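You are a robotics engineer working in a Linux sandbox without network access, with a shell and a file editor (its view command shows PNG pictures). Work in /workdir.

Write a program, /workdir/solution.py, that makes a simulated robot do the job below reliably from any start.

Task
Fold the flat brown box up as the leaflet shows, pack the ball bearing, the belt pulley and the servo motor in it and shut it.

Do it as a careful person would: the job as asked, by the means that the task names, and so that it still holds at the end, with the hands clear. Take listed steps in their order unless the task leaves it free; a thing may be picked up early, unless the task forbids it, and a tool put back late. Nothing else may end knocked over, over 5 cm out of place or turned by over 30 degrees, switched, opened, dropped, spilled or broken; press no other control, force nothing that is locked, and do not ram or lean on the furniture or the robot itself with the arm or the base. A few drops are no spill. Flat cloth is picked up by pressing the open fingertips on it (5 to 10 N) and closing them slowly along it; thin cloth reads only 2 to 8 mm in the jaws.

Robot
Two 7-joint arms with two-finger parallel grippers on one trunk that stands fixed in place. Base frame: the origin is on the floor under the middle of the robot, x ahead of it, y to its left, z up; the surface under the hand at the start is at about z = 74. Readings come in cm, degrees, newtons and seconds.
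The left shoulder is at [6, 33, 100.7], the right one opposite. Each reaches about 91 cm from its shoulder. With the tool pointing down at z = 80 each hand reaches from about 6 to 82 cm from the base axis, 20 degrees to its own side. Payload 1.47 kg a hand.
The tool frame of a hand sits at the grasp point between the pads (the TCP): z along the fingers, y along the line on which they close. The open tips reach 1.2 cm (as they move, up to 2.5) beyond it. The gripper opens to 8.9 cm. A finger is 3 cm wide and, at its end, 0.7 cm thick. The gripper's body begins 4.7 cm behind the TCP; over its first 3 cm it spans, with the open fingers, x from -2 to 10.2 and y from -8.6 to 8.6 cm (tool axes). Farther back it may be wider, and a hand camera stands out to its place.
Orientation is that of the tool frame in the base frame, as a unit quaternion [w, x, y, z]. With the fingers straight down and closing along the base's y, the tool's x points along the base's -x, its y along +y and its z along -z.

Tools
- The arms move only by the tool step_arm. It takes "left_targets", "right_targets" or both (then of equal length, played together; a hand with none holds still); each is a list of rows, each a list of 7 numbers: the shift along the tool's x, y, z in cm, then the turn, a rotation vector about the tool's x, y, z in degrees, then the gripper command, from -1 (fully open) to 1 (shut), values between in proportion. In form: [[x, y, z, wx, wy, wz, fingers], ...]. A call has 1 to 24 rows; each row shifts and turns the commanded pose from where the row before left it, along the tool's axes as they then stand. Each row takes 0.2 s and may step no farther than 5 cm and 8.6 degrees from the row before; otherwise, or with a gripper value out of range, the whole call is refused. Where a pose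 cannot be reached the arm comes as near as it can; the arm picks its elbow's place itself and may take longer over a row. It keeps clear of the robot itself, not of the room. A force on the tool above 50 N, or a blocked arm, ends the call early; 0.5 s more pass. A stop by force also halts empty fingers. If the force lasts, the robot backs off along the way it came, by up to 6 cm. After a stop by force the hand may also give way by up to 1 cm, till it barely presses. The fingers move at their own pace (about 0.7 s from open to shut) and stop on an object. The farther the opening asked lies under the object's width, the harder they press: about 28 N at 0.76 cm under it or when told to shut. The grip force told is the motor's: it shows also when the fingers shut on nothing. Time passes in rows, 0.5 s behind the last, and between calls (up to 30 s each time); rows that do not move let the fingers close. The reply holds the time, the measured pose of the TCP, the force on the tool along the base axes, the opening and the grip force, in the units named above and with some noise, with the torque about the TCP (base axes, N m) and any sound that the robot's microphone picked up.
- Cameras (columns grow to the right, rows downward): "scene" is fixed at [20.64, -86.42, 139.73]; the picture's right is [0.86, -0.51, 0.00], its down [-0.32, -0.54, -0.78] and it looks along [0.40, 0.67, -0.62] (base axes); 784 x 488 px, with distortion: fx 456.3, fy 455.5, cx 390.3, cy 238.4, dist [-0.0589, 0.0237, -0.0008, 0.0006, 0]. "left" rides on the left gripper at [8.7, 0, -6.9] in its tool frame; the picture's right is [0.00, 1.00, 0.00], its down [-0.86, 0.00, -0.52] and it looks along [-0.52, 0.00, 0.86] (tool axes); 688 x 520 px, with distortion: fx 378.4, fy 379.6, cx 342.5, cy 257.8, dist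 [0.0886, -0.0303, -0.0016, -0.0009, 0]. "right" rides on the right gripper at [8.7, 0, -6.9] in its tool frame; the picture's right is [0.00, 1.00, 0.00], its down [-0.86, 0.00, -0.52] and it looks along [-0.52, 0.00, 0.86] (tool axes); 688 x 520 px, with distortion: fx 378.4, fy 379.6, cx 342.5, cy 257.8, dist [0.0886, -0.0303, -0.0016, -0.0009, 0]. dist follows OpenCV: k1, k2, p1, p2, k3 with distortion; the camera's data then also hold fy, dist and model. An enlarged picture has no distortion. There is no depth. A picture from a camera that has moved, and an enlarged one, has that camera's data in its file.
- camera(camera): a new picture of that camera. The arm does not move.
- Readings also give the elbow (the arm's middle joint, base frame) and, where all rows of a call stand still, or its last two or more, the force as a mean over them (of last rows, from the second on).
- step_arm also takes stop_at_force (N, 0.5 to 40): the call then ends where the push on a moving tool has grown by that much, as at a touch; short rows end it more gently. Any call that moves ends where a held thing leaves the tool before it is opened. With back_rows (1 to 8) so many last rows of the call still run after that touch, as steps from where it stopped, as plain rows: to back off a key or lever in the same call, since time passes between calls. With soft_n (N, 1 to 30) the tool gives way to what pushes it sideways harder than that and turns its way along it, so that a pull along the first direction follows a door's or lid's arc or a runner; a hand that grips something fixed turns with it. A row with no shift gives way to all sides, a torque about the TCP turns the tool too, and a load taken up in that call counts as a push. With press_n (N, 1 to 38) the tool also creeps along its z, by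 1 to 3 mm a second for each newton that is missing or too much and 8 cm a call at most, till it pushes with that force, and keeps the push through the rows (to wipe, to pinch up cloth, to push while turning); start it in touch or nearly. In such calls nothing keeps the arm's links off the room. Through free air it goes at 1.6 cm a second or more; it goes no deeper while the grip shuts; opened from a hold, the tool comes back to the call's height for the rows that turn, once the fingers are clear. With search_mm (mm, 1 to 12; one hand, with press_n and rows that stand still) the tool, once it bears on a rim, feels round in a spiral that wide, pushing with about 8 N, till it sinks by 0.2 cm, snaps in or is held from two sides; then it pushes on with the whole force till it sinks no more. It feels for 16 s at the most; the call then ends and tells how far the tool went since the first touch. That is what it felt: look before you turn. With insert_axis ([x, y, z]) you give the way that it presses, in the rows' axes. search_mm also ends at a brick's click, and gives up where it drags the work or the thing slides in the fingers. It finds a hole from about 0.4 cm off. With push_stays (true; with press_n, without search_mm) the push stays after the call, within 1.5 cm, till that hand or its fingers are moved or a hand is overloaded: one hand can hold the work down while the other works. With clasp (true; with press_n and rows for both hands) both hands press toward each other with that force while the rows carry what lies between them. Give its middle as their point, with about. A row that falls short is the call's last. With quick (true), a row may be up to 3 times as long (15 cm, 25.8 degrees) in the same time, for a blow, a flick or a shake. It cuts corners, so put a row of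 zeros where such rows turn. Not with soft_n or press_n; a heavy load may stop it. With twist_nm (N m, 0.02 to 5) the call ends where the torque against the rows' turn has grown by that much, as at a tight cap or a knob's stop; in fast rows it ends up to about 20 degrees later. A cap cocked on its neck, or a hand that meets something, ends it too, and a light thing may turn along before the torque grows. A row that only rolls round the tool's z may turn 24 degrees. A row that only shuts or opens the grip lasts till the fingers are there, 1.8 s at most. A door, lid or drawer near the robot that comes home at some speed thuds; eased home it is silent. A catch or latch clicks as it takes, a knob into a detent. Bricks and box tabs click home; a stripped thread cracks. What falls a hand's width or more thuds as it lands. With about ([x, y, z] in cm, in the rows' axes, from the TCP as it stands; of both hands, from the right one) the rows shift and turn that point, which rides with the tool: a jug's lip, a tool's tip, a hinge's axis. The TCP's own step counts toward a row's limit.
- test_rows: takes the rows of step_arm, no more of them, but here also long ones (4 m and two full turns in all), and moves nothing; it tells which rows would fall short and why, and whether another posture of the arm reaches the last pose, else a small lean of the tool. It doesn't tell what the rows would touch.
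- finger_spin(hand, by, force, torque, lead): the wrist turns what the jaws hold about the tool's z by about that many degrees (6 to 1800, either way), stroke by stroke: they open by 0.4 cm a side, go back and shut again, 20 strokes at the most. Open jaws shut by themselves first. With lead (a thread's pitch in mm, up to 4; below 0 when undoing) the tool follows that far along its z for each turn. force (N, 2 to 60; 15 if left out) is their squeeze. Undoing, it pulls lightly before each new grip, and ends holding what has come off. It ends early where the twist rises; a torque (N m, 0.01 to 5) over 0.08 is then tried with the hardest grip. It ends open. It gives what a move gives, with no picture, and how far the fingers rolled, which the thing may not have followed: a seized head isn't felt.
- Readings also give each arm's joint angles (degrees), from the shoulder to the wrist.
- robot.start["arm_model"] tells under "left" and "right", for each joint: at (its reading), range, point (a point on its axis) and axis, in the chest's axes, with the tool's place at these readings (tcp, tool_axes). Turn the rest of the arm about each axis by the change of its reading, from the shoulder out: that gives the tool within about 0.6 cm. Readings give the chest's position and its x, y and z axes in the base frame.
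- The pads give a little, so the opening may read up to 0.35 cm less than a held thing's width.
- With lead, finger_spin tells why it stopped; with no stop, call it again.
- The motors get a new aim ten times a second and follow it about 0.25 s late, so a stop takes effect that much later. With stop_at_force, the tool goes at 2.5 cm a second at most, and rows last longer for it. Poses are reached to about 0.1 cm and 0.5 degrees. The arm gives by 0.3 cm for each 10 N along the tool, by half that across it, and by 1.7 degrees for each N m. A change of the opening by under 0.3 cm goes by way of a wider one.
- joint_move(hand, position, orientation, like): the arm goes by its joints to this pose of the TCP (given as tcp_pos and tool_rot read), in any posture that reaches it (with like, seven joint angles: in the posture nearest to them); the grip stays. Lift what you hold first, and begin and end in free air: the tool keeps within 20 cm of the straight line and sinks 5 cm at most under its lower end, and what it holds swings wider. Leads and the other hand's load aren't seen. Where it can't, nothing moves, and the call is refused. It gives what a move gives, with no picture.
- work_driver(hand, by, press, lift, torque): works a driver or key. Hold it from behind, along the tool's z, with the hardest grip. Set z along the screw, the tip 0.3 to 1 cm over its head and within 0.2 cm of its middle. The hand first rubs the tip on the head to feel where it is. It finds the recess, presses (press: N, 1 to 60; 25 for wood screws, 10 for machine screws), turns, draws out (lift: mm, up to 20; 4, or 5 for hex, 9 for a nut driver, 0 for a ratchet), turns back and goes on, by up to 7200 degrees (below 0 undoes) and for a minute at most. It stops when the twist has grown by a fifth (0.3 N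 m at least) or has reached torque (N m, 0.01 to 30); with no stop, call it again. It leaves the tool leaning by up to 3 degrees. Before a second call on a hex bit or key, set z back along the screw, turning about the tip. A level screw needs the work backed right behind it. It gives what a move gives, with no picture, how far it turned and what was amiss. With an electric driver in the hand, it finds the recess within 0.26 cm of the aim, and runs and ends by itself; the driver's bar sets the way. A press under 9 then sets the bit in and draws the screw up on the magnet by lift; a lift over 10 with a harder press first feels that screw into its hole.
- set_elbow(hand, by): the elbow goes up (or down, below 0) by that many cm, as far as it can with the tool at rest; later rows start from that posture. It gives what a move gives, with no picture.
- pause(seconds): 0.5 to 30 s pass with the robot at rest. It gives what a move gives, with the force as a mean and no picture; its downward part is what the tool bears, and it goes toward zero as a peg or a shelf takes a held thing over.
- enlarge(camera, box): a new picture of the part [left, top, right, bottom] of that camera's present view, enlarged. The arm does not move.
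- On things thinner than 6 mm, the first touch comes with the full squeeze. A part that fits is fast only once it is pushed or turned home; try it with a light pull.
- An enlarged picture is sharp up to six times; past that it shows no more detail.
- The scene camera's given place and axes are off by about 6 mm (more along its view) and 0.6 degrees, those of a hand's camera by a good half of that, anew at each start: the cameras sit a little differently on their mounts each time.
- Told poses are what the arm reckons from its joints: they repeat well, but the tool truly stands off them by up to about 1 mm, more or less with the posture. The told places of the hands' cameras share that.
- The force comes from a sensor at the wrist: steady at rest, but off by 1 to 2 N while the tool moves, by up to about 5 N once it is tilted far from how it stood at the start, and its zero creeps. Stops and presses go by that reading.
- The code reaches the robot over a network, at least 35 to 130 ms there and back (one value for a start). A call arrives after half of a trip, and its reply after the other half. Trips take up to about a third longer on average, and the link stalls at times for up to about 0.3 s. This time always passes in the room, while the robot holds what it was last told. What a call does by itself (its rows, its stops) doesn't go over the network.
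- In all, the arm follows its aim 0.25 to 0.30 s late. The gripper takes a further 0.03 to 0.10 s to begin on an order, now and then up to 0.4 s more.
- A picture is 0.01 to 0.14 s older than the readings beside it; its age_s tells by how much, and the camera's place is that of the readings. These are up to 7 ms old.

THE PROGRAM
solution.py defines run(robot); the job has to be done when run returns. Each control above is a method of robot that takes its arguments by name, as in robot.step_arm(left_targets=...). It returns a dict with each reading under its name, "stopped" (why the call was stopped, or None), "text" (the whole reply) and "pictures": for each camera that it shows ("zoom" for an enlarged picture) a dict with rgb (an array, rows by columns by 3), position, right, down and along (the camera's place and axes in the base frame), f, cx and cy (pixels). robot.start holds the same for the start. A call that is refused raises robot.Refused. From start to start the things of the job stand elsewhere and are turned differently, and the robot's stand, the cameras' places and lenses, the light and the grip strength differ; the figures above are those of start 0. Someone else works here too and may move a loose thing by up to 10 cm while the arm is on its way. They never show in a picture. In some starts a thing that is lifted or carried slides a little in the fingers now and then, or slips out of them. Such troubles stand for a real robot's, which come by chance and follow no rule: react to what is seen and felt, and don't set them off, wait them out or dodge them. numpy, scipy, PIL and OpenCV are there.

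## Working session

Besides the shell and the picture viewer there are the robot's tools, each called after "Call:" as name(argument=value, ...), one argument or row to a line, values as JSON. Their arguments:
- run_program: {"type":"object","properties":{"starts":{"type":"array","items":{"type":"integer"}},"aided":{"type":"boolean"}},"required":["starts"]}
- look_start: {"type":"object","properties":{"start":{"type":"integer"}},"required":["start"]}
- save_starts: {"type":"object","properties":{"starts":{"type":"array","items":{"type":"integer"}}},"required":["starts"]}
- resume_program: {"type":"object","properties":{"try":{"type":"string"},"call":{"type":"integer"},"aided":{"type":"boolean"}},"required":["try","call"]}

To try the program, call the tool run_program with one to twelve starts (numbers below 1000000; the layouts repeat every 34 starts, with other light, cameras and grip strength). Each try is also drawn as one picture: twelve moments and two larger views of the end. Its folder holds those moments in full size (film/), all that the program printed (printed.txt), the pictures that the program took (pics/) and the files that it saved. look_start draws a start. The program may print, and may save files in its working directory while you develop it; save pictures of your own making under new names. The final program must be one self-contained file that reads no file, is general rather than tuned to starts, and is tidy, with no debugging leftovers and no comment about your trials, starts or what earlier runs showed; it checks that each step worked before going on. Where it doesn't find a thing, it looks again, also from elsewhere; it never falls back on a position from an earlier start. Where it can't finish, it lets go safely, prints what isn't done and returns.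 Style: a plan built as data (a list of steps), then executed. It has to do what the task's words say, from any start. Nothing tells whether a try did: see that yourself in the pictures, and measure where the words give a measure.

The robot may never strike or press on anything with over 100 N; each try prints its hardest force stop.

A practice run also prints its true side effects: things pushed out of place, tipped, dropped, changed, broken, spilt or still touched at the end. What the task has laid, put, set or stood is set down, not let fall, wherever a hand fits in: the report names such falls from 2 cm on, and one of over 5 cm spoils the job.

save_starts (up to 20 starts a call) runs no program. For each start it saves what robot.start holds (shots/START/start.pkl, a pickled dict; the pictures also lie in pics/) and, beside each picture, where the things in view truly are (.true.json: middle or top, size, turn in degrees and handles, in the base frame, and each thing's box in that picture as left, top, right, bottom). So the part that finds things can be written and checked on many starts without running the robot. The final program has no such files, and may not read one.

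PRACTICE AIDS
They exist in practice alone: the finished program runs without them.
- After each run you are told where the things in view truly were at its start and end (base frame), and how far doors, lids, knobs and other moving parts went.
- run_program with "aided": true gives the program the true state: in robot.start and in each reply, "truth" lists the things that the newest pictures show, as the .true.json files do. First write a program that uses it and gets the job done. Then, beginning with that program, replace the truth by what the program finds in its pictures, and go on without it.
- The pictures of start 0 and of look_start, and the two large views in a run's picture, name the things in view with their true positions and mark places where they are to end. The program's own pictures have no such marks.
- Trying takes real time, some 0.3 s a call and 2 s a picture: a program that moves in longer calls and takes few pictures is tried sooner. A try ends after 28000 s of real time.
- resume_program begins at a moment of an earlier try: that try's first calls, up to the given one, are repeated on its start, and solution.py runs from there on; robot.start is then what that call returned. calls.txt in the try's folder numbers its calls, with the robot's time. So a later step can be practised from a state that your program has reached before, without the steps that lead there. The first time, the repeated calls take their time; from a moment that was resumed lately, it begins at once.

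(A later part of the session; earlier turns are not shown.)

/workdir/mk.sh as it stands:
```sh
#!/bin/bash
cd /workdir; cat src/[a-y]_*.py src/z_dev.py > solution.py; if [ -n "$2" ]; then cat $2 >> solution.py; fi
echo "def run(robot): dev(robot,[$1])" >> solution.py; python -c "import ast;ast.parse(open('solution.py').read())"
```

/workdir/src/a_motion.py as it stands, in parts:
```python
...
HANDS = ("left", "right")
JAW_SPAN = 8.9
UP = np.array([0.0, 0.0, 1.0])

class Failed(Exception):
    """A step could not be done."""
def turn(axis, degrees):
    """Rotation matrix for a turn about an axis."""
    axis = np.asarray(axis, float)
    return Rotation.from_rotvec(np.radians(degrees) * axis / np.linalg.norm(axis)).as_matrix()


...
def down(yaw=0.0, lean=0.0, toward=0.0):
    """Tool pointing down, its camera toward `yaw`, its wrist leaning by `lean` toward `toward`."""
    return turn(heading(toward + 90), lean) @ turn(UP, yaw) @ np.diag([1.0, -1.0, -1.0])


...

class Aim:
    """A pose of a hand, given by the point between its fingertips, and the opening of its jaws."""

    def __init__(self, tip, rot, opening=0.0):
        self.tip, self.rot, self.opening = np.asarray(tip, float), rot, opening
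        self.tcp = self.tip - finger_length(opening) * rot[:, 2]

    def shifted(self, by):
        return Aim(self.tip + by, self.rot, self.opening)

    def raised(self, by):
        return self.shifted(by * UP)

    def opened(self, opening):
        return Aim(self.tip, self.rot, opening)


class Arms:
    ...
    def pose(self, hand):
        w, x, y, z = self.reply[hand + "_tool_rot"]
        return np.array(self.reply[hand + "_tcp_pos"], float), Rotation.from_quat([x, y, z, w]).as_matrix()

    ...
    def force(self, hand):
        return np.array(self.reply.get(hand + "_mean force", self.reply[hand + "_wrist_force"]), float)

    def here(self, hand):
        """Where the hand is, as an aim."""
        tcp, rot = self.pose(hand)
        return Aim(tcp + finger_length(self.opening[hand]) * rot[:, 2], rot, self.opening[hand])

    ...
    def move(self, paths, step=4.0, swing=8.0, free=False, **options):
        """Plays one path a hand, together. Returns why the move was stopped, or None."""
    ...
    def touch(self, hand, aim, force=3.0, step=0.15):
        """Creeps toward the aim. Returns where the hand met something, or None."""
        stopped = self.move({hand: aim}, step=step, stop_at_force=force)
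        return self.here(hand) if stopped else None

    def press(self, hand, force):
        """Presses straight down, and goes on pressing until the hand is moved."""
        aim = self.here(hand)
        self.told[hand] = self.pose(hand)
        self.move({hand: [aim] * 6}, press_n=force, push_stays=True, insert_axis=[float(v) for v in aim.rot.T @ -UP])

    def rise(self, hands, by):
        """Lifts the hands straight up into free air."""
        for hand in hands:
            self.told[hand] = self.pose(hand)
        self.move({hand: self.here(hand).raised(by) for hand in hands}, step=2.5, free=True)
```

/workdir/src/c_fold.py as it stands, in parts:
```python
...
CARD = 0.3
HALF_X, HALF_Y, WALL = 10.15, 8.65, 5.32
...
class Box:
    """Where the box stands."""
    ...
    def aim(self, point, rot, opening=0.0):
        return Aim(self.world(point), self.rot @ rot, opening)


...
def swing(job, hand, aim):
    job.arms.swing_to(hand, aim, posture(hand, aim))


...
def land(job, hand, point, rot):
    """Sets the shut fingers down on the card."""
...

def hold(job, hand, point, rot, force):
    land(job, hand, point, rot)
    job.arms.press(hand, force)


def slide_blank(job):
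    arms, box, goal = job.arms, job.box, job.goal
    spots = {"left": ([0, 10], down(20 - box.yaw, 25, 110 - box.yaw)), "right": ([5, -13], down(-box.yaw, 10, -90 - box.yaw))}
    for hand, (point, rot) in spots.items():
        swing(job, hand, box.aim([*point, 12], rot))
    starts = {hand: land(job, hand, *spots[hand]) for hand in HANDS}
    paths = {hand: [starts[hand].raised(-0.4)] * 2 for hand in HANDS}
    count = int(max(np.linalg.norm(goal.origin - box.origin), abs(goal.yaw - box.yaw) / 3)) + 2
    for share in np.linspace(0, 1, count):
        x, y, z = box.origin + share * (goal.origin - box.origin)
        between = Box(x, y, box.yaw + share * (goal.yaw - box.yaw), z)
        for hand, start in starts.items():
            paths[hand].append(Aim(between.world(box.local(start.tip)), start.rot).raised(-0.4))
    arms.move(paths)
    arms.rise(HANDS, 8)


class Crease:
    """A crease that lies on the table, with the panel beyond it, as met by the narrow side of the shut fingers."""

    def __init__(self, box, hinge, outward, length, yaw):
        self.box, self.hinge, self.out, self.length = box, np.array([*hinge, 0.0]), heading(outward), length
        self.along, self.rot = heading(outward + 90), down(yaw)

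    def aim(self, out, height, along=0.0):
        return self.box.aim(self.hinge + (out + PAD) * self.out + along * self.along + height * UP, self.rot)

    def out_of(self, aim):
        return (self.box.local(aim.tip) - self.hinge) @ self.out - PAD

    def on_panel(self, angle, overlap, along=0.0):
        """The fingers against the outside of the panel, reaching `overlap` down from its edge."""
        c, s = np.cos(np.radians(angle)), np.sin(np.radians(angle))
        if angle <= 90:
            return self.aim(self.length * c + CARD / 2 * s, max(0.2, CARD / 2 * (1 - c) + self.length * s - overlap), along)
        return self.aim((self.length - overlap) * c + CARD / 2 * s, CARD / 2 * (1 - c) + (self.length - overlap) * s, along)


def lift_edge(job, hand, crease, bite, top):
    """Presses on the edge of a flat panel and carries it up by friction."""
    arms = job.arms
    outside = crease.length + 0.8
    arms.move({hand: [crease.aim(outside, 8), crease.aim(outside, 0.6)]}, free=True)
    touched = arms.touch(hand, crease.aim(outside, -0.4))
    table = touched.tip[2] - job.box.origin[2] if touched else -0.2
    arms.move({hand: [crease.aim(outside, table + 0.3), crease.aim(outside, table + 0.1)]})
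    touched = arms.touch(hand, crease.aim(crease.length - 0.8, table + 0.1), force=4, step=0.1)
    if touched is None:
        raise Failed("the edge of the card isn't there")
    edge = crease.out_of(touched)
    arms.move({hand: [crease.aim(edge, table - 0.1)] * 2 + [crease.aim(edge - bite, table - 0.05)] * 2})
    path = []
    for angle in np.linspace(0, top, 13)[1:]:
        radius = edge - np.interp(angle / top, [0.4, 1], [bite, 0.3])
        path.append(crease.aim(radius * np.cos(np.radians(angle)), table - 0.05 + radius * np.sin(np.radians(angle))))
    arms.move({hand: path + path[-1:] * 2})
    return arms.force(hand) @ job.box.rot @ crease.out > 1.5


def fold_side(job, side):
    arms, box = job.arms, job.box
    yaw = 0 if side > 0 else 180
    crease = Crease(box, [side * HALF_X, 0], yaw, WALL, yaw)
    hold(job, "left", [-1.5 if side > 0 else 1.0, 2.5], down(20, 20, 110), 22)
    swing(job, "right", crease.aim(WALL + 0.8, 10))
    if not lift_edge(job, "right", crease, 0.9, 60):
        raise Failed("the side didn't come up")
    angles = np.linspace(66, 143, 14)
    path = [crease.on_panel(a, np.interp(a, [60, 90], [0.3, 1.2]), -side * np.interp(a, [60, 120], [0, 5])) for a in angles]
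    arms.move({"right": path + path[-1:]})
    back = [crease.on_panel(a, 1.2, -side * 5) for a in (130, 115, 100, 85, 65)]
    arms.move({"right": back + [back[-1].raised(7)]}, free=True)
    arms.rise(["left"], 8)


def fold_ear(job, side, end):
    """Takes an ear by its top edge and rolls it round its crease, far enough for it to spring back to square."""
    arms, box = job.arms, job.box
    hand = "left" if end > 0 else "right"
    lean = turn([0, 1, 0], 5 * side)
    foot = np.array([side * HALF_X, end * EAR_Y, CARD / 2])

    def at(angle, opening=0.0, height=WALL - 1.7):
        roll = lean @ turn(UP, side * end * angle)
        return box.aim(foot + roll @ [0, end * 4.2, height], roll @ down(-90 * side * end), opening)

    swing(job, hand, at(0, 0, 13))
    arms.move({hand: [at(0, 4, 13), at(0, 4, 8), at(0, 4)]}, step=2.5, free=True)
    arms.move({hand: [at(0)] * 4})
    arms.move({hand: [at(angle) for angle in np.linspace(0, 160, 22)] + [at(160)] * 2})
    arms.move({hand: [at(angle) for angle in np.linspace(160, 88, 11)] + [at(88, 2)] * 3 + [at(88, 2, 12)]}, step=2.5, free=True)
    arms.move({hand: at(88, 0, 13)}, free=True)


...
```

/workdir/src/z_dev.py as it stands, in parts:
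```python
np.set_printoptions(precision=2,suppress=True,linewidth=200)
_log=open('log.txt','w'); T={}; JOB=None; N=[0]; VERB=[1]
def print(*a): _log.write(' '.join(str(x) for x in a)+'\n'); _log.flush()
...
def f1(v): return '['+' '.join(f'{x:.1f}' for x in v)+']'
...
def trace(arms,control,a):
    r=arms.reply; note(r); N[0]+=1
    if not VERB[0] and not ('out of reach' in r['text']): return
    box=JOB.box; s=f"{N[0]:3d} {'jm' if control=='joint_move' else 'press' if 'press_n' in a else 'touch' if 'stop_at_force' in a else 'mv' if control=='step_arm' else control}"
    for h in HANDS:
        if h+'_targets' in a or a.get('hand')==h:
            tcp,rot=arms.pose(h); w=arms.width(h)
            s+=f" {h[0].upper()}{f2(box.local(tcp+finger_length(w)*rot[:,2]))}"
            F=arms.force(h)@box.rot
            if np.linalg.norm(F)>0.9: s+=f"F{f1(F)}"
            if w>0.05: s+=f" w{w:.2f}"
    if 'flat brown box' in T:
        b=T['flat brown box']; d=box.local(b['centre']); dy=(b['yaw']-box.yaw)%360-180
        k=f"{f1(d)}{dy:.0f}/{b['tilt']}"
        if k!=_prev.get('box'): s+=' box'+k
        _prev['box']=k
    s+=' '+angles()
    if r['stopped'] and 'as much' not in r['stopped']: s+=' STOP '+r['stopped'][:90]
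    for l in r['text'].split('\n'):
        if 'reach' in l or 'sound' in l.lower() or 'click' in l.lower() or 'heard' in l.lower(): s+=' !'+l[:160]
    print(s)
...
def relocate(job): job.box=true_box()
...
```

Call:
run_program(
  starts=[2],
  aided=true,
)

```text
start 2: the program ran to its end; ended at 70 s after 34 calls; force stops 0; side effects: none; picture: runs/019_start2/film.png
truly, at the start (base frame, cm): flat brown box middle [52.3, -8.1, 74.1], turned 173.0 degrees; ball bearing middle [73.5, 21.7, 74.9], turned -151.0 degrees; flat brown box inside top [52.3, -8.3, 74.3], turned 173.0 degrees; belt pulley middle [72.2, 6.5, 74.9], turned 48.0 degrees; servo motor middle [64.5, 23.9, 74.9], turned 36.0 degrees; flat brown box right back ear middle [38.2, -17.7, 74.1], turned to 0.0 degrees (shut 90.0, open 0.0); blue plug middle [57.6, 52.6, 74.7], turned -93.0 degrees; flat brown box back wall middle [50.9, -19.4, 74.1], turned to -0.0 degrees (shut 90.0, open 0.0); flat brown box right lid wing middle [37.8, -28.9, 74.1], turned to 0.0 degrees (shut 90.0, open 0.0); flat brown box right side middle [39.6, -6.5, 74.1], turned to 0.0 degrees (shut 90.0, open 0.0); flat brown box inner wall middle [54.5, 9.0, 74.1], turned to -0.0 degrees (shut 90.0, open 0.0); flat brown box lid middle [49.5, -30.1, 74.1], turned to 0.0 degrees (shut 90.0, open 0.0); flat brown box wall top middle [54.1, 6.1, 74.1], turned to -0.0 degrees (shut 90.0, open 0.0); flat brown box left back ear middle [63.6, -20.9, 74.1], turned to 0.0 degrees (shut 90.0, open 0.0); flat brown box front wall middle [53.8, 3.1, 74.1], turned to -0.0 degrees (shut 90.0, open 0.0); flat brown box lid flap middle [48.2, -40.3, 74.1], turned to 0.0 degrees (shut 90.0, open 0.0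)
truly, at the end (base frame, cm): flat brown box middle [52.6, -8.4, 74.1], turned 173.0 degrees; ball bearing middle [73.5, 21.7, 74.9], turned -151.0 degrees; flat brown box inside top [52.6, -8.6, 74.3], turned 173.0 degrees; belt pulley middle [72.2, 6.5, 74.9], turned 48.0 degrees; servo motor middle [64.5, 23.9, 74.9], turned 36.0 degrees; flat brown box front wall middle [54.0, 2.8, 74.2], turned to 0.0 degrees (shut 90.0, open 0.0); flat brown box right side middle [39.9, -6.8, 74.2], turned to 0.0 degrees (shut 90.0, open 0.0); flat brown box wall top middle [54.4, 5.8, 74.2], turned to -0.0 degrees (shut 90.0, open 0.0); flat brown box right back ear middle [38.5, -18.0, 74.2], turned to 0.1 degrees (shut 90.0, open 0.0); flat brown box inner wall middle [54.8, 8.7, 74.2], turned to -0.0 degrees (shut 90.0, open 0.0); flat brown box left side middle [65.4, -10.0, 74.2], turned to 0.0 degrees (shut 90.0, open 0.0); flat brown box right front ear middle [41.3, 4.3, 74.2], turned to 0.0 degrees (shut 90.0, open 0.0); flat brown box back wall middle [51.2, -19.7, 74.2], turned to 0.0 degrees (shut 90.0, open 0.0); flat brown box left front ear middle [66.7, 1.2, 74.2], turned to 0.0 degrees (shut 90.0, open 0.0); flat brown box left back ear middle [63.9, -21.2, 74.2], turned to 0.0 degrees (shut 90.0, open 0.0); flat brown box right lid wing middle [38.2, -29.3, 74.2], turned to 0.0 degrees (shut 90.0, open 0.0)
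truly, parts that move: flat brown box right back ear turns from 90 (shut) to 0 (open) degrees: 0 at the start, 0 to 0.1 on the way, 0.1 at the end; flat brown box back wall turns from 90 (shut) to 0 (open) degrees: -0 at the start, -0 to -0 on the way, 0 at the end; flat brown box right lid wing turns from 90 (shut) to 0 (open) degrees: 0 at the start, 0 to 0 on the way, 0 at the end; flat brown box right side turns from 90 (shut) to 0 (open) degrees: 0 at the start, 0 to 0.9 on the way, 0 at the end; flat brown box inner wall turns from 90 (shut) to 0 (open) degrees: -0 at the start, -0 to -0 on the way, -0 at the end; flat brown box lid turns from 90 (shut) to 0 (open) degrees: 0 at the start, 0 to 0 on the way, -0 at the end; flat brown box wall top turns from 90 (shut) to 0 (open) degrees: -0 at the start, -0 to -0 on the way, -0 at the end; flat brown box left back ear turns from 90 (shut) to 0 (open) degrees: 0 at the start, 0 to 0 on the way, 0 at the end
```

```bash
cd /workdir; ./lg
```

```text
/workdir/runs/019_start2/

== park t= 0.0
  1 jm L[-13.88 28.59 25.24] w8.88 box[0.0 0.0 0.1]0/0 
  2 jm R[-6.13 -34.88 25.25] w8.88 
== fric t= 7.3
  3 mv L[-0.14 2.58 1.20] 
  4 touch L[-0.10 2.64 0.43]F[0.6 -0.0 0.9] 
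  5 press L[0.17 2.48 0.31]F[-7.1 4.6 21.2] box[0.2 -0.2 0.1]0/0 
narrow
  6 jm R[-17.88 -0.01 11.31] w8.88 box[0.0 0.0 0.1]0/0 
  7 mv R[-17.77 -0.01 0.56] 
  8 touch R[-17.87 0.02 -0.00] 
  9 mv R[-17.72 -0.03 0.20] 
 10 touch R[-16.84 -0.06 0.13] box[0.1 -0.1 0.1]0/0 
 11 mv R[-16.82 -0.01 0.15]F[-3.9 -0.6 0.0] 
 12 mv R[-16.76 0.87 0.08]F[-4.3 -2.5 0.0] box[0.2 -0.1 0.1]0/0 
 13 mv R[-16.75 1.95 0.14]F[-2.8 -1.7 0.2] 
 14 mv R[-16.74 2.96 0.17]F[-3.1 -2.1 -0.2] 
 15 mv R[-16.67 2.14 0.24]F[-2.7 1.8 -0.3] Sn=1
 16 mv R[-16.65 1.15 0.26]F[-3.5 1.9 0.0] Sn=0
 17 mv R[-16.67 0.17 0.25]F[-3.5 1.9 -0.3] box[0.3 -0.2 0.1]0/0 
 18 mv R[-16.68 -0.83 0.25]F[-3.3 1.8 0.2] 
 19 mv R[-17.74 -0.89 9.97] 
inner
 20 jm R[-13.20 -0.01 9.83] box[0.0 0.0 0.1]0/0 
 21 mv R[-13.37 0.03 0.88] w6.01 
 22 touch R[-13.25 -0.05 0.33] w6.03 
 23 mv R[-13.33 0.07 0.47] w6.01 
 24 touch R[-12.33 -0.01 0.55]F[-0.8 -1.0 2.7] w6.03 
 25 mv R[-12.15 0.05 0.58]F[-2.8 -0.3 3.3] w6.08 
 26 mv R[-12.03 0.93 0.59]F[-0.5 -2.1 3.3] w6.03 
 27 mv R[-12.02 1.98 0.56]F[-0.7 -2.7 4.2] w6.03 
 28 mv R[-12.03 2.93 0.57]F[-0.6 -2.5 4.2] w6.03 
 29 mv R[-12.10 2.22 0.60]F[-0.7 2.2 3.4] w6.03 
 30 mv R[-12.07 1.19 0.60]F[-1.2 2.4 3.6] w6.03 
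 31 mv R[-12.08 0.14 0.60]F[-0.4 2.2 3.3] w6.03 
 32 mv R[-12.01 -0.80 0.62]F[-0.9 2.4 3.8] w6.03 
 33 mv R[-13.40 -1.00 10.16] w6.01 
 34 mv L[-0.51 2.80 6.29] box[-0.2 0.1 0.1]0/0 
END 
```

```bash
cd /workdir; cat > dev/x.py <<'E'
def fric(job):
    arms=job.arms; VERB[0]=0
    swing(job,'right',job.box.aim([0,0,12],down(0)))
    for w in (0,6):
      for depth in (0.15,0.5):
        for step in (0.1,0.3,1.0,3.0):
            relocate(job); rot=down(0); aim=job.box.aim([0,0,CARD],rot,w)
            arms.move({'right':[aim.raised(3)]*3+[aim.raised(0.6)]},free=True); s=arms.touch('right',aim.raised(-0.9))
            arms.move({'right':[s.raised(-depth)]*3})
            for d in ([0,-6,0],[0,6,0]):
                b0=np.array(T['flat brown box']['centre']); h0=arms.here('right').tip
                s=s.shifted(np.array(d,float))
                arms.move({'right':s.raised(-depth)},step=step)
                print(w,depth,step,'hand',f1(arms.here('right').tip-h0),'box',f1(T['flat brown box']['centre']-b0),'F',f1(arms.force('right')))
            arms.rise(['right'],3)
E
./mk.sh "(park,),(fric,)" dev/x.py
```

```text
(no output)
```

Call:
run_program(
  starts=[2],
  aided=true,
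)

```text
start 2: the program ran to its end; ended at 269 s after 114 calls; force stops 0; side effects: none; picture: runs/020_start2/film.png
truly, at the start (base frame, cm): flat brown box middle [52.3, -8.1, 74.1], turned 173.0 degrees; ball bearing middle [73.5, 21.7, 74.9], turned -151.0 degrees; flat brown box inside top [52.3, -8.3, 74.3], turned 173.0 degrees; belt pulley middle [72.2, 6.5, 74.9], turned 48.0 degrees; servo motor middle [64.5, 23.9, 74.9], turned 36.0 degrees; flat brown box right back ear middle [38.2, -17.7, 74.1], turned to 0.0 degrees (shut 90.0, open 0.0); blue plug middle [57.6, 52.6, 74.7], turned -93.0 degrees; flat brown box back wall middle [50.9, -19.4, 74.1], turned to -0.0 degrees (shut 90.0, open 0.0); flat brown box right lid wing middle [37.8, -28.9, 74.1], turned to 0.0 degrees (shut 90.0, open 0.0); flat brown box right side middle [39.6, -6.5, 74.1], turned to 0.0 degrees (shut 90.0, open 0.0); flat brown box inner wall middle [54.5, 9.0, 74.1], turned to -0.0 degrees (shut 90.0, open 0.0); flat brown box lid middle [49.5, -30.1, 74.1], turned to 0.0 degrees (shut 90.0, open 0.0); flat brown box wall top middle [54.1, 6.1, 74.1], turned to -0.0 degrees (shut 90.0, open 0.0); flat brown box left back ear middle [63.6, -20.9, 74.1], turned to 0.0 degrees (shut 90.0, open 0.0); flat brown box front wall middle [53.8, 3.1, 74.1], turned to -0.0 degrees (shut 90.0, open 0.0); flat brown box lid flap middle [48.2, -40.3, 74.1], turned to 0.0 degrees (shut 90.0, open 0.0)
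truly, at the end (base frame, cm): flat brown box middle [57.7, -5.3, 74.1], turned 174.0 degrees; ball bearing middle [73.5, 21.7, 74.9], turned -151.0 degrees; flat brown box inside top [57.7, -5.5, 74.3], turned 174.0 degrees; belt pulley middle [75.0, 8.8, 74.9], turned 29.0 degrees; servo motor middle [64.5, 23.9, 74.9], turned 36.0 degrees; flat brown box back wall middle [56.5, -16.6, 74.1], turned to -0.0 degrees (shut 90.0, open 0.0); flat brown box front wall middle [58.9, 6.0, 74.2], turned to 0.2 degrees (shut 90.0, open 0.0); flat brown box right side middle [45.0, -4.0, 74.2], turned to 0.3 degrees (shut 90.0, open 0.0); flat brown box left side middle [70.5, -6.7, 74.2], turned to 0.5 degrees (shut 90.0, open 0.0); flat brown box wall top middle [59.2, 8.9, 74.2], turned to -0.0 degrees (shut 90.0, open 0.0); flat brown box right back ear middle [43.8, -15.2, 74.2], turned to 0.3 degrees (shut 90.0, open 0.0); flat brown box left back ear middle [69.3, -17.8, 74.2], turned to 0.4 degrees (shut 90.0, open 0.0); flat brown box right front ear middle [46.2, 7.2, 74.2], turned to 0.3 degrees (shut 90.0, open 0.0); flat brown box left front ear middle [71.6, 4.5, 74.2], turned to 0.2 degrees (shut 90.0, open 0.0); flat brown box inner wall middle [59.5, 11.8, 74.2], turned to -0.0 degrees (shut 90.0, open 0.0); flat brown box lid middle [55.4, -27.3, 74.1], turned to -0.0 degrees (shut 90.0, open 0.0)
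truly, parts that move: flat brown box right back ear turns from 90 (shut) to 0 (open) degrees: 0 at the start, 0 to 0.3 on the way, 0.3 at the end; flat brown box back wall turns from 90 (shut) to 0 (open) degrees: -0 at the start, -0 to -0 on the way, -0 at the end; flat brown box right lid wing turns from 90 (shut) to 0 (open) degrees: 0 at the start, 0 to 0 on the way, 0 at the end; flat brown box right side turns from 90 (shut) to 0 (open) degrees: 0 at the start, 0 to 0.3 on the way, 0.3 at the end; flat brown box inner wall turns from 90 (shut) to 0 (open) degrees: -0 at the start, -0 to -0 on the way, -0 at the end; flat brown box lid turns from 90 (shut) to 0 (open) degrees: 0 at the start, 0 to 0 on the way, -0 at the end; flat brown box wall top turns from 90 (shut) to 0 (open) degrees: -0 at the start, -0 to 0.1 on the way, -0 at the end; flat brown box left back ear turns from 90 (shut) to 0 (open) degrees: 0 at the start, 0 to 0.4 on the way, 0.4 at the end
```

```bash
cd /workdir; ./lg
```

```text
/workdir/runs/020_start2/

== park t= 0.0
  1 jm L[-13.89 28.65 25.23] w8.88 box[0.0 0.0 0.1]0/0 
  2 jm R[-6.10 -34.93 25.18] w8.88 
== fric t= 7.3
0 0.15 0.1 hand [-0.2 -6.0 0.0] box [0.4 -2.7 0.0] F [-0.1 1.7 3.6]
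0 0.15 0.1 hand [0.1 6.1 -0.0] box [0.4 3.1 0.0] F [-1.2 -1.5 4.2]
0 0.15 0.3 hand [0.1 -6.0 -0.0] box [0.3 -3.1 0.0] F [-0.8 2.3 6.4]
0 0.15 0.3 hand [-0.0 6.0 -0.0] box [0.2 3.4 0.0] F [0.0 -2.4 4.8]
0 0.15 1.0 hand [-0.0 -6.0 0.0] box [0.2 -2.5 0.0] F [-0.7 1.8 5.1]
0 0.15 1.0 hand [0.0 5.9 -0.0] box [0.2 3.4 0.0] F [-0.2 -3.2 6.3]
0 0.15 3.0 hand [0.1 -6.0 -0.0] box [0.1 -1.1 0.0] F [0.1 1.6 2.2]
0 0.15 3.0 hand [0.0 5.9 0.0] box [0.1 1.4 0.0] F [0.4 -2.1 4.4]
0 0.5 0.1 hand [-0.1 -5.7 0.0] box [0.3 -3.1 0.0] F [0.5 3.0 6.8]
0 0.5 0.1 hand [0.2 5.5 -0.0] box [0.3 3.6 0.0] F [-1.3 -5.2 10.7]
0 0.5 0.3 hand [0.2 -5.8 -0.0] box [0.4 -3.4 0.0] F [-1.5 3.3 7.6]
0 0.5 0.3 hand [-0.0 5.5 -0.0] box [0.1 3.6 0.0] F [-0.8 -4.8 10.8]
0 0.5 1.0 hand [0.0 -5.8 0.0] box [0.2 -3.2 0.0] F [-0.5 2.5 6.5]
0 0.5 1.0 hand [0.1 5.5 -0.0] box [0.2 3.2 0.0] F [-0.6 -4.1 9.3]
0 0.5 3.0 hand [0.0 -5.6 0.0] box [0.2 -2.4 0.0] F [0.0 3.0 6.9]
0 0.5 3.0 hand [0.0 5.5 -0.0] box [0.1 2.0 0.0] F [-1.3 -4.1 9.3]
6 0.15 0.1 hand [-0.2 -6.0 -0.0] box [0.3 -2.0 0.0] F [-1.0 1.6 4.8]
6 0.15 0.1 hand [0.2 5.9 0.0] box [-0.1 2.7 0.0] F [-0.3 -2.8 5.5]
6 0.15 0.3 hand [-0.1 -6.0 -0.0] box [0.3 -1.6 0.0] F [-0.6 1.3 2.5]
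6 0.15 0.3 hand [0.1 6.0 -0.0] box [0.0 1.8 0.0] F [-0.3 -2.2 5.4]
6 0.15 1.0 hand [-0.1 -6.0 0.0] box [0.1 -1.6 0.0] F [-2.1 0.4 5.8]
6 0.15 1.0 hand [0.0 5.9 -0.0] box [0.0 1.2 0.0] F [-0.7 -1.9 3.2]
6 0.15 3.0 hand [0.0 -6.1 0.0] box [0.1 -0.9 0.0] F [0.5 0.8 1.6]
6 0.15 3.0 hand [-0.1 6.1 -0.0] box [-0.1 1.2 0.0] F [-2.6 -1.4 5.7]
6 0.5 0.1 hand [0.1 -5.8 -0.0] box [0.3 -3.0 0.0] F [-0.8 3.0 7.5]
6 0.5 0.1 hand [0.1 2.2 0.1] box [0.0 1.4 0.0] F [-0.9 0.2 2.8]
6 0.5 0.3 hand [-0.0 -5.7 -0.0] box [0.3 -3.2 0.0] F [-1.6 2.9 6.9]
6 0.5 0.3 hand [0.2 5.5 -0.0] box [0.0 3.3 0.0] F [-0.4 -3.7 9.1]
6 0.5 1.0 hand [0.1 -5.8 -0.0] box [0.3 -2.4 0.0] F [-0.8 2.6 6.6]
6 0.5 1.0 hand [0.0 5.4 -0.0] box [0.0 2.8 0.0] F [-0.4 -3.6 7.3]
6 0.5 3.0 hand [0.1 -5.7 -0.1] box [0.2 -2.6 0.0] F [-0.5 2.8 5.7]
6 0.5 3.0 hand [0.1 5.4 0.0] box [0.1 2.9 0.0] F [-0.5 -3.7 7.8]
END 
```

```bash
cd /workdir; python - <<'E'
s=open('src/c_fold.py').read()
a=s.index('def slide_blank'); b=s.index('class Crease')
s=s[:a]+'''def carry_blank(job, hand="right"):
    arms, box, goal = job.arms, job.box, job.goal
    lean = turn([0, 1, 0], -5)

    def at(box, opening=0.0, height=WALL - 2.0):
        return box.aim([-HALF_X, 0, CARD / 2] + lean @ [0, -3, height], lean @ down(-90), opening)

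    swing(job, hand, at(box, 0, 12))
    arms.move({hand: [at(box, 5, 12), at(box, 5, 8), at(box, 5)]}, step=2.5, free=True)
    arms.move({hand: [at(box)] * 4})
    path = []
    count = int(max(np.linalg.norm(goal.origin - box.origin), abs(goal.yaw - box.yaw) / 2)) + 2
    for share in np.linspace(0, 1, count):
        x, y, z = box.origin + share * (goal.origin - box.origin)
        path.append(at(Box(x, y, box.yaw + share * (goal.yaw - box.yaw), z)))
    arms.move({hand: path})
    arms.move({hand: [at(goal, 4)] * 3 + [at(goal, 4, 12)]}, step=2.5, free=True)
    job.box = goal


'''+s[b:]
a=s.index('def lift_edge'); b=s.index('def fold_ear(')
s=s[:a]+'''def lift_edge(job, hand, crease, bite, top):
    """Presses on the edge of a flat panel and carries it up by friction. Returns whether it came along."""
    arms = job.arms
    outside = crease.length + 0.8
    arms.move({hand: [crease.aim(outside, 8), crease.aim(outside, 0.6)]}, free=True)
    touched = arms.touch(hand, crease.aim(outside, -0.4))
    table = touched.tip[2] - job.box.origin[2] if touched else -0.2
    arms.move({hand: [crease.aim(outside, table + 0.3), crease.aim(outside, table + 0.1)]})
    touched = arms.touch(hand, crease.aim(crease.length - 0.8, table + 0.1), force=4, step=0.1)
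    if touched is None:
        raise Failed("the edge of the card isn't there")
    edge = crease.out_of(touched)
    sunk = table - 0.35
    arms.move({hand: [crease.aim(edge, sunk)] * 2 + [crease.aim(edge - bite, sunk)] * 3})
    path = []
    for angle in np.linspace(0, top, 11)[1:]:
        radius = edge - bite
        path.append(crease.aim(radius * np.cos(np.radians(angle)), sunk + radius * np.sin(np.radians(angle))))
    arms.move({hand: path + path[-1:] * 2})
    came = arms.force(hand) @ job.box.rot @ crease.out > 2.5
    high = arms.here(hand).tip[2] - job.box.origin[2]
    arms.move({hand: [crease.aim(outside + 0.3, high), crease.aim(outside + 0.3, 0.3)]}, step=1.0, free=True)
    return came


def fold_side(job, side):
    arms, box = job.arms, job.box
    yaw = 0 if side > 0 else 180
    crease = Crease(box, [side * HALF_X, 0], yaw, WALL, yaw)
    rot = down(20, 20, 110)
    swing(job, "left", box.aim([0, 2.5, 12], rot))
    hold(job, "left", [-1.5 if side > 0 else 1.0, 2.5], rot, 28)
    swing(job, "right", crease.aim(WALL + 0.8, 10))
    if not lift_edge(job, "right", crease, 1.0, 42):
        raise Failed("the side didn't come up")
    angles = np.linspace(10, 143, 22)
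    path = [crease.on_panel(a, 1.2, -side * np.interp(a, [60, 120], [0, 5])) for a in angles]
    arms.move({"right": path + path[-1:]})
    back = [crease.on_panel(a, 1.2, -side * 5) for a in (130, 115, 100, 85, 65)]
    arms.move({"right": back + [back[-1].raised(7)]}, free=True)
    arms.rise(["left"], 10)


'''+s[b:]
open('src/c_fold.py','w').write(s)
E
./mk.sh "(park,),(fold_side,-1),(relocate,),(carry_blank,),(relocate,),(fold_side,1),(relocate,),(fold_ears,1),(relocate,),(fold_ears,-1)"
```

```text
(no output)
```

Call:
run_program(
  starts=[4],
  aided=true,
)

```text
start 4: the program ran to its end; ended at 31 s after 14 calls; force stops 1, the hardest at 50 N; side effects: spares box is still touched; picture: runs/021_start4/film.png
truly, at the start (base frame, cm): flat brown box middle [57.1, -11.5, 74.1], turned 176.0 degrees; ball bearing middle [64.2, 15.6, 74.9], turned -74.0 degrees; flat brown box inside top [57.1, -11.7, 74.3], turned 176.0 degrees; belt pulley middle [65.1, 25.3, 74.9], turned 76.0 degrees; servo motor middle [56.3, 15.7, 74.9], turned 77.0 degrees; flat brown box back wall middle [56.2, -22.8, 74.1], turned to -0.0 degrees (shut 90.0, open 0.0); flat brown box right back ear middle [43.5, -21.7, 74.1], turned to 0.0 degrees (shut 90.0, open 0.0); flat brown box right side middle [44.3, -10.5, 74.1], turned to 0.0 degrees (shut 90.0, open 0.0); flat brown box lid middle [55.4, -33.6, 74.1], turned to 0.0 degrees (shut 90.0, open 0.0); flat brown box right lid wing middle [43.6, -33.0, 74.1], turned to 0.0 degrees (shut 90.0, open 0.0); flat brown box left back ear middle [69.0, -23.7, 74.1], turned to 0.0 degrees (shut 90.0, open 0.0); flat brown box front wall middle [57.9, -0.2, 74.1], turned to -0.0 degrees (shut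 90.0, open 0.0); flat brown box right front ear middle [45.2, 0.7, 74.1], turned to -0.0 degrees (shut 90.0, open 0.0); flat brown box left side middle [69.9, -12.5, 74.1], turned to 0.0 degrees (shut 90.0, open 0.0); flat brown box wall top middle [58.2, 2.8, 74.1], turned to -0.0 degrees (shut 90.0, open 0.0); flat brown box left lid wing middle [67.1, -34.8, 74.1], turned to 0.0 degrees (shut 90.0, open 0.0)
truly, at the end (base frame, cm): flat brown box middle [58.1, -11.9, 74.1], turned 176.0 degrees; ball bearing middle [64.2, 15.6, 74.9], turned -74.0 degrees; flat brown box inside top [58.1, -12.1, 74.3], turned 176.0 degrees; belt pulley middle [65.1, 25.3, 74.9], turned 76.0 degrees; servo motor middle [56.3, 15.7, 74.9], turned 77.0 degrees; flat brown box right side middle [45.4, -11.0, 74.2], turned to 0.9 degrees (shut 90.0, open 0.0); flat brown box front wall middle [59.0, -0.6, 74.2], turned to 0.0 degrees (shut 90.0, open 0.0); flat brown box wall top middle [59.2, 2.4, 74.2], turned to -0.0 degrees (shut 90.0, open 0.0); flat brown box right front ear middle [46.2, 0.2, 74.2], turned to 0.0 degrees (shut 90.0, open 0.0); flat brown box left side middle [70.9, -12.9, 74.2], turned to 0.1 degrees (shut 90.0, open 0.0); flat brown box right back ear middle [44.6, -22.2, 74.2], turned to 0.2 degrees (shut 90.0, open 0.0); flat brown box inner wall middle [59.4, 5.3, 74.2], turned to -0.0 degrees (shut 90.0, open 0.0); flat brown box back wall middle [57.3, -23.2, 74.1], turned to 0.0 degrees (shut 90.0, open 0.0); flat brown box left front ear middle [71.7, -1.6, 74.2], turned to 0.1 degrees (shut 90.0, open 0.0); flat brown box left back ear middle [70.1, -24.1, 74.2], turned to 0.1 degrees (shut 90.0, open 0.0); flat brown box right lid wing middle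 [44.8, -33.5, 74.2], turned to 0.0 degrees (shut 90.0, open 0.0)
truly, parts that move: flat brown box back wall turns from 90 (shut) to 0 (open) degrees: -0 at the start, -0 to 0.1 on the way, 0 at the end; flat brown box right back ear turns from 90 (shut) to 0 (open) degrees: 0 at the start, 0 to 0.2 on the way, 0.2 at the end; flat brown box right side turns from 90 (shut) to 0 (open) degrees: 0 at the start, 0 to 0.9 on the way, 0.9 at the end; flat brown box lid turns from 90 (shut) to 0 (open) degrees: 0 at the start, -0.1 to 0 on the way, -0.1 at the end; flat brown box right lid wing turns from 90 (shut) to 0 (open) degrees: 0 at the start, 0 to 0 on the way, 0 at the end; flat brown box left back ear turns from 90 (shut) to 0 (open) degrees: 0 at the start, 0 to 0.1 on the way, 0.1 at the end; flat brown box front wall turns from 90 (shut) to 0 (open) degrees: -0 at the start, -0 to -0 on the way, 0 at the end; flat brown box right front ear turns from 90 (shut) to 0 (open) degrees: -0 at the start, -0 to -0 on the way, 0 at the end
```

```bash
cd /workdir; ./lg
```

```text
/workdir/runs/021_start4/

== park t= 0.0
  1 jm L[-17.38 32.38 25.29] w8.88 box[0.0 0.0 0.1]0/0 
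  2 jm R[-12.97 -31.51 25.27] w8.88 
== fold_side -1 t= 7.7
  3 jm L[-0.18 2.85 13.18]F[-1.1 -0.7 -0.3] w8.88 
  4 mv L[1.12 2.57 1.40]F[-1.0 -0.8 -0.3] 
  5 touch L[0.99 2.63 0.49]F[-0.8 -0.8 0.4] 
  6 press L[1.48 2.32 0.36]F[-6.7 3.3 19.4] box[0.4 -0.3 0.1]0/0 
  7 jm R[-17.83 0.04 11.31] w8.88 
  8 mv R[-17.70 -0.16 0.58] 
  9 touch R[-17.69 -0.01 0.03] 
 10 mv R[-17.79 0.01 0.06] 
 11 touch R[-16.50 -0.06 0.13]F[-1.5 0.2 -0.1] 
 12 mv R[-16.23 0.06 0.01]F[-17.5 -3.7 15.7] box[0.7 -0.4 0.1]-1/0 
 13 mv R[-16.02 -0.01 0.01]F[-1.2 -0.4 3.8] box[1.0 -0.3 0.1]0/0 Sn=1 STOP stopped in row 4 (left hand): the force on the tool passed its limit at 50 N (the readings
 14 mv R[-18.18 0.04 0.26] 
FAILED the side didn't come up
END Sn=1
```

```bash
cd /workdir; grep -i -A3 'limit' runs/021_start4/calls.txt | head; python - <<'E'
s=open('src/a_motion.py').read()
a=s.index('    def press('); b=s.index('    def rise(')
s=s[:a]+'''    def press(self, hand, force, pull=(0, 0, 0)):
        """Presses straight down until the hand is next moved, tugging sideways by `pull`."""
        aim = self.here(hand)
        aim = aim.shifted(np.asarray(pull, float) - GIVE * force * outward(hand, aim))
        self.told[hand] = self.pose(hand)
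        self.move({hand: [aim] * 4}, step=0.25, press_n=force, push_stays=True, insert_axis=[float(v) for v in aim.rot.T @ -UP])

'''+s[b:]
s=s.replace('''class Aim:''','''def outward(hand, aim):
    """Level direction from a hand's shoulder to an aim."""
    way = (aim.tcp - SHOULDERS[hand]) * [1, 1, 0]
    return way / np.linalg.norm(way)


class Aim:''').replace('''JAW_SPAN = 8.9
''','''SHOULDERS = {"left": np.array([6.0, 33.0, 100.7]), "right": np.array([6.0, -33.0, 100.7])}
JAW_SPAN = 8.9
GIVE = 0.022  # cm that a hand strays outward for each newton it presses down, and upward for each that it pulls in
''')
open('src/a_motion.py','w').write(s)
s=open('src/c_fold.py').read()
s=s.replace('''def hold(job, hand, point, rot, force):
    land(job, hand, point, rot)
    job.arms.press(hand, force)''','''def hold(job, hand, point, rot, force, pull=(0, 0, 0)):
    land(job, hand, point, rot)
    job.arms.press(hand, force, job.box.rot @ pull)''')
s=s.replace('''    edge = crease.out_of(touched)
    sunk = table - 0.35
''','''    crease.hinge += (crease.out_of(touched) - crease.length) * crease.out
    edge = crease.length
    sunk = table - 0.1 - 0.3 * bite * (job.box.rot @ crease.out) @ outward(hand, touched)
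''').replace("rot, 28)","rot, 22, 0.6 * crease.out)")
open('src/c_fold.py','w').write(s)
E
./mk.sh "(park,),(fold_side,-1),(relocate,),(carry_blank,),(relocate,),(fold_side,1),(relocate,),(fold_ears,1),(relocate,),(fold_ears,-1)"
```

```text
(no output)
```

Call:
run_program(
  starts=[4],
  aided=true,
)

```text
start 4: the program ran to its end; ended at 32 s after 14 calls; force stops 0; side effects: spares box is still touched; picture: runs/022_start4/film.png
truly, at the start (base frame, cm): flat brown box middle [57.1, -11.5, 74.1], turned 176.0 degrees; ball bearing middle [64.2, 15.6, 74.9], turned -74.0 degrees; flat brown box inside top [57.1, -11.7, 74.3], turned 176.0 degrees; belt pulley middle [65.1, 25.3, 74.9], turned 76.0 degrees; servo motor middle [56.3, 15.7, 74.9], turned 77.0 degrees; flat brown box back wall middle [56.2, -22.8, 74.1], turned to -0.0 degrees (shut 90.0, open 0.0); flat brown box right back ear middle [43.5, -21.7, 74.1], turned to 0.0 degrees (shut 90.0, open 0.0); flat brown box right side middle [44.3, -10.5, 74.1], turned to 0.0 degrees (shut 90.0, open 0.0); flat brown box lid middle [55.4, -33.6, 74.1], turned to 0.0 degrees (shut 90.0, open 0.0); flat brown box right lid wing middle [43.6, -33.0, 74.1], turned to 0.0 degrees (shut 90.0, open 0.0); flat brown box left back ear middle [69.0, -23.7, 74.1], turned to 0.0 degrees (shut 90.0, open 0.0); flat brown box front wall middle [57.9, -0.2, 74.1], turned to -0.0 degrees (shut 90.0, open 0.0); flat brown box right front ear middle [45.2, 0.7, 74.1], turned to -0.0 degrees (shut 90.0, open 0.0); flat brown box left side middle [69.9, -12.5, 74.1], turned to 0.0 degrees (shut 90.0, open 0.0); flat brown box wall top middle [58.2, 2.8, 74.1], turned to -0.0 degrees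 (shut 90.0, open 0.0); flat brown box left lid wing middle [67.1, -34.8, 74.1], turned to 0.0 degrees (shut 90.0, open 0.0)
truly, at the end (base frame, cm): flat brown box middle [57.5, -11.5, 74.1], turned 176.0 degrees; ball bearing middle [64.2, 15.6, 74.9], turned -74.0 degrees; flat brown box inside top [57.5, -11.7, 74.3], turned 176.0 degrees; belt pulley middle [65.1, 25.3, 74.9], turned 76.0 degrees; servo motor middle [56.3, 15.7, 74.9], turned 77.0 degrees; flat brown box right side middle [44.7, -10.7, 74.3], turned to 3.9 degrees (shut 90.0, open 0.0); flat brown box front wall middle [58.3, -0.2, 74.2], turned to 0.1 degrees (shut 90.0, open 0.0); flat brown box wall top middle [58.5, 2.7, 74.2], turned to -0.0 degrees (shut 90.0, open 0.0); flat brown box right back ear middle [43.9, -21.9, 74.3], turned to 0.1 degrees (shut 90.0, open 0.0); flat brown box right front ear middle [45.5, 0.6, 74.3], turned to 0.0 degrees (shut 90.0, open 0.0); flat brown box left side middle [70.3, -12.4, 74.2], turned to 0.1 degrees (shut 90.0, open 0.0); flat brown box inner wall middle [58.7, 5.7, 74.2], turned to -0.0 degrees (shut 90.0, open 0.0); flat brown box back wall middle [56.7, -22.8, 74.1], turned to 0.1 degrees (shut 90.0, open 0.0); flat brown box left front ear middle [71.0, -1.2, 74.2], turned to 0.2 degrees (shut 90.0, open 0.0); flat brown box left back ear middle [69.5, -23.7, 74.2], turned to 0.1 degrees (shut 90.0, open 0.0); flat brown box right lid wing middle [44.2, -33.1, 74.2], turned to 0.0 degrees (shut 90.0, open 0.0)
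truly, parts that move: flat brown box back wall turns from 90 (shut) to 0 (open) degrees: -0 at the start, -0 to 0.1 on the way, 0.1 at the end; flat brown box right back ear turns from 90 (shut) to 0 (open) degrees: 0 at the start, 0 to 0.1 on the way, 0.1 at the end; flat brown box right side turns from 90 (shut) to 0 (open) degrees: 0 at the start, 0 to 3.9 on the way, 3.9 at the end; flat brown box lid turns from 90 (shut) to 0 (open) degrees: 0 at the start, 0 to 0 on the way, -0 at the end; flat brown box right lid wing turns from 90 (shut) to 0 (open) degrees: 0 at the start, 0 to 0 on the way, 0 at the end; flat brown box left back ear turns from 90 (shut) to 0 (open) degrees: 0 at the start, 0 to 0.1 on the way, 0.1 at the end; flat brown box front wall turns from 90 (shut) to 0 (open) degrees: -0 at the start, -0 to 0.1 on the way, 0.1 at the end; flat brown box right front ear turns from 90 (shut) to 0 (open) degrees: -0 at the start, -0 to -0 on the way, 0 at the end
```

```bash
cd /workdir; ./lg
```

```text
/workdir/runs/022_start4/

== park t= 0.0
  1 jm L[-17.38 32.38 25.29] w8.88 box[0.0 0.0 0.1]0/0 
  2 jm R[-12.97 -31.51 25.27] w8.88 
== fold_side -1 t= 7.7
  3 jm L[-0.18 2.85 13.18]F[-1.1 -0.7 -0.3] w8.88 
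  4 mv L[1.12 2.57 1.40]F[-1.0 -0.8 -0.3] 
  5 touch L[0.99 2.63 0.49]F[-0.8 -0.8 0.4] 
  6 press L[1.00 2.63 0.39]F[2.1 1.1 20.2] 
  7 jm R[-17.81 0.06 11.27] w8.88 
  8 mv R[-17.77 -0.11 0.60] 
  9 touch R[-17.80 0.13 0.04] 
 10 mv R[-17.77 -0.09 0.09] 
 11 touch R[-16.97 -0.07 0.09] 
 12 mv R[-16.83 -0.02 0.06]F[-13.6 -1.3 3.8] box[0.1 0.0 0.1]0/0 
 13 mv R[-14.84 0.01 3.03] box[0.4 0.0 0.1]0/0 Sn=4
 14 mv R[-18.10 -0.03 0.27] 
FAILED the side didn't come up
END Sn=4
```

```bash
cd /workdir; sed -i 's/rot, 22, 0.6 \* crease.out)/rot, 24, 1.2 * crease.out)/; s/crease, 1.0, 42)/crease, 1.3, 42)/' src/c_fold.py
sed -i "s/        if h+'_targets' in a or a.get('hand')==h:/        if h+'_targets' in a or a.get('hand')==h or (VERB[0]>1 and np.linalg.norm(arms.force(h))>3):/; s/VERB=\[1\]/VERB=[2]/" src/z_dev.py
./mk.sh "(park,),(fold_side,-1),(relocate,),(carry_blank,),(relocate,),(fold_side,1),(relocate,),(fold_ears,1),(relocate,),(fold_ears,-1)"
```

```text
(no output)
```

Call:
run_program(
  starts=[4],
  aided=true,
)

```text
start 4: the program ran to its end; ended at 72 s after 31 calls; force stops 1, the hardest at 50 N; side effects: spares box is still touched; spares box left side is still touched; picture: runs/023_start4/film.png
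truly, at the start (base frame, cm): flat brown box middle [57.1, -11.5, 74.1], turned 176.0 degrees; ball bearing middle [64.2, 15.6, 74.9], turned -74.0 degrees; flat brown box inside top [57.1, -11.7, 74.3], turned 176.0 degrees; belt pulley middle [65.1, 25.3, 74.9], turned 76.0 degrees; servo motor middle [56.3, 15.7, 74.9], turned 77.0 degrees; flat brown box back wall middle [56.2, -22.8, 74.1], turned to -0.0 degrees (shut 90.0, open 0.0); flat brown box right back ear middle [43.5, -21.7, 74.1], turned to 0.0 degrees (shut 90.0, open 0.0); flat brown box right side middle [44.3, -10.5, 74.1], turned to 0.0 degrees (shut 90.0, open 0.0); flat brown box lid middle [55.4, -33.6, 74.1], turned to 0.0 degrees (shut 90.0, open 0.0); flat brown box right lid wing middle [43.6, -33.0, 74.1], turned to 0.0 degrees (shut 90.0, open 0.0); flat brown box left back ear middle [69.0, -23.7, 74.1], turned to 0.0 degrees (shut 90.0, open 0.0); flat brown box front wall middle [57.9, -0.2, 74.1], turned to -0.0 degrees (shut 90.0, open 0.0); flat brown box right front ear middle [45.2, 0.7, 74.1], turned to -0.0 degrees (shut 90.0, open 0.0); flat brown box left side middle [69.9, -12.5, 74.1], turned to 0.0 degrees (shut 90.0, open 0.0); flat brown box wall top middle [58.2, 2.8, 74.1], turned to -0.0 degrees (shut 90.0, open 0.0); flat brown box left lid wing middle [67.1, -34.8, 74.1], turned to 0.0 degrees (shut 90.0, open 0.0)
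truly, at the end (base frame, cm): flat brown box middle [52.5, -16.2, 74.1], turned -179.0 degrees; ball bearing middle [64.2, 15.6, 74.9], turned -74.0 degrees; flat brown box inside top [52.5, -16.3, 74.3], turned -179.0 degrees; belt pulley middle [65.1, 25.3, 74.9], turned 76.0 degrees; servo motor middle [56.3, 15.7, 74.9], turned 77.0 degrees; flat brown box left side middle [65.3, -16.0, 74.2], turned to 0.1 degrees (shut 90.0, open 0.0); flat brown box front wall middle [52.3, -4.9, 74.1], turned to -0.0 degrees (shut 90.0, open 0.0); flat brown box right side middle [41.4, -16.4, 76.6], turned to 69.4 degrees (shut 90.0, open 0.0); flat brown box wall top middle [52.2, -1.9, 74.1], turned to 0.0 degrees (shut 90.0, open 0.0); flat brown box left front ear middle [65.1, -4.7, 74.2], turned to 0.0 degrees (shut 90.0, open 0.0); flat brown box left back ear middle [65.5, -27.2, 74.2], turned to 0.3 degrees (shut 90.0, open 0.0); flat brown box right front ear middle [41.1, -5.1, 76.6], turned to -0.9 degrees (shut 90.0, open 0.0); flat brown box inner wall middle [52.2, 1.1, 74.2], turned to 0.0 degrees (shut 90.0, open 0.0); flat brown box back wall middle [52.7, -27.5, 74.1], turned to 0.0 degrees (shut 90.0, open 0.0); flat brown box right back ear middle [41.5, -27.6, 76.6], turned to -0.9 degrees (shut 90.0, open 0.0); box leaflet middle [88.2, -16.7, 87.3], turned -91.0 degrees
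truly, parts that move: flat brown box back wall turns from 90 (shut) to 0 (open) degrees: -0 at the start, -0 to 0.1 on the way, 0 at the end; flat brown box right back ear turns from 90 (shut) to 0 (open) degrees: 0 at the start, -4.6 to 0.1 on the way, -0.9 at the end; flat brown box right side turns from 90 (shut) to 0 (open) degrees: 0 at the start, -0.1 to 137.2 on the way, 69.4 at the end; flat brown box lid turns from 90 (shut) to 0 (open) degrees: 0 at the start, 0 to 0 on the way, -0 at the end; flat brown box right lid wing turns from 90 (shut) to 0 (open) degrees: 0 at the start, 0 to 0.1 on the way, 0.1 at the end; flat brown box left back ear turns from 90 (shut) to 0 (open) degrees: 0 at the start, 0 to 0.3 on the way, 0.3 at the end; flat brown box front wall turns from 90 (shut) to 0 (open) degrees: -0 at the start, -0 to -0 on the way, -0 at the end; flat brown box right front ear turns from 90 (shut) to 0 (open) degrees: -0 at the start, -4.6 to 0.1 on the way, -0.9 at the end
```

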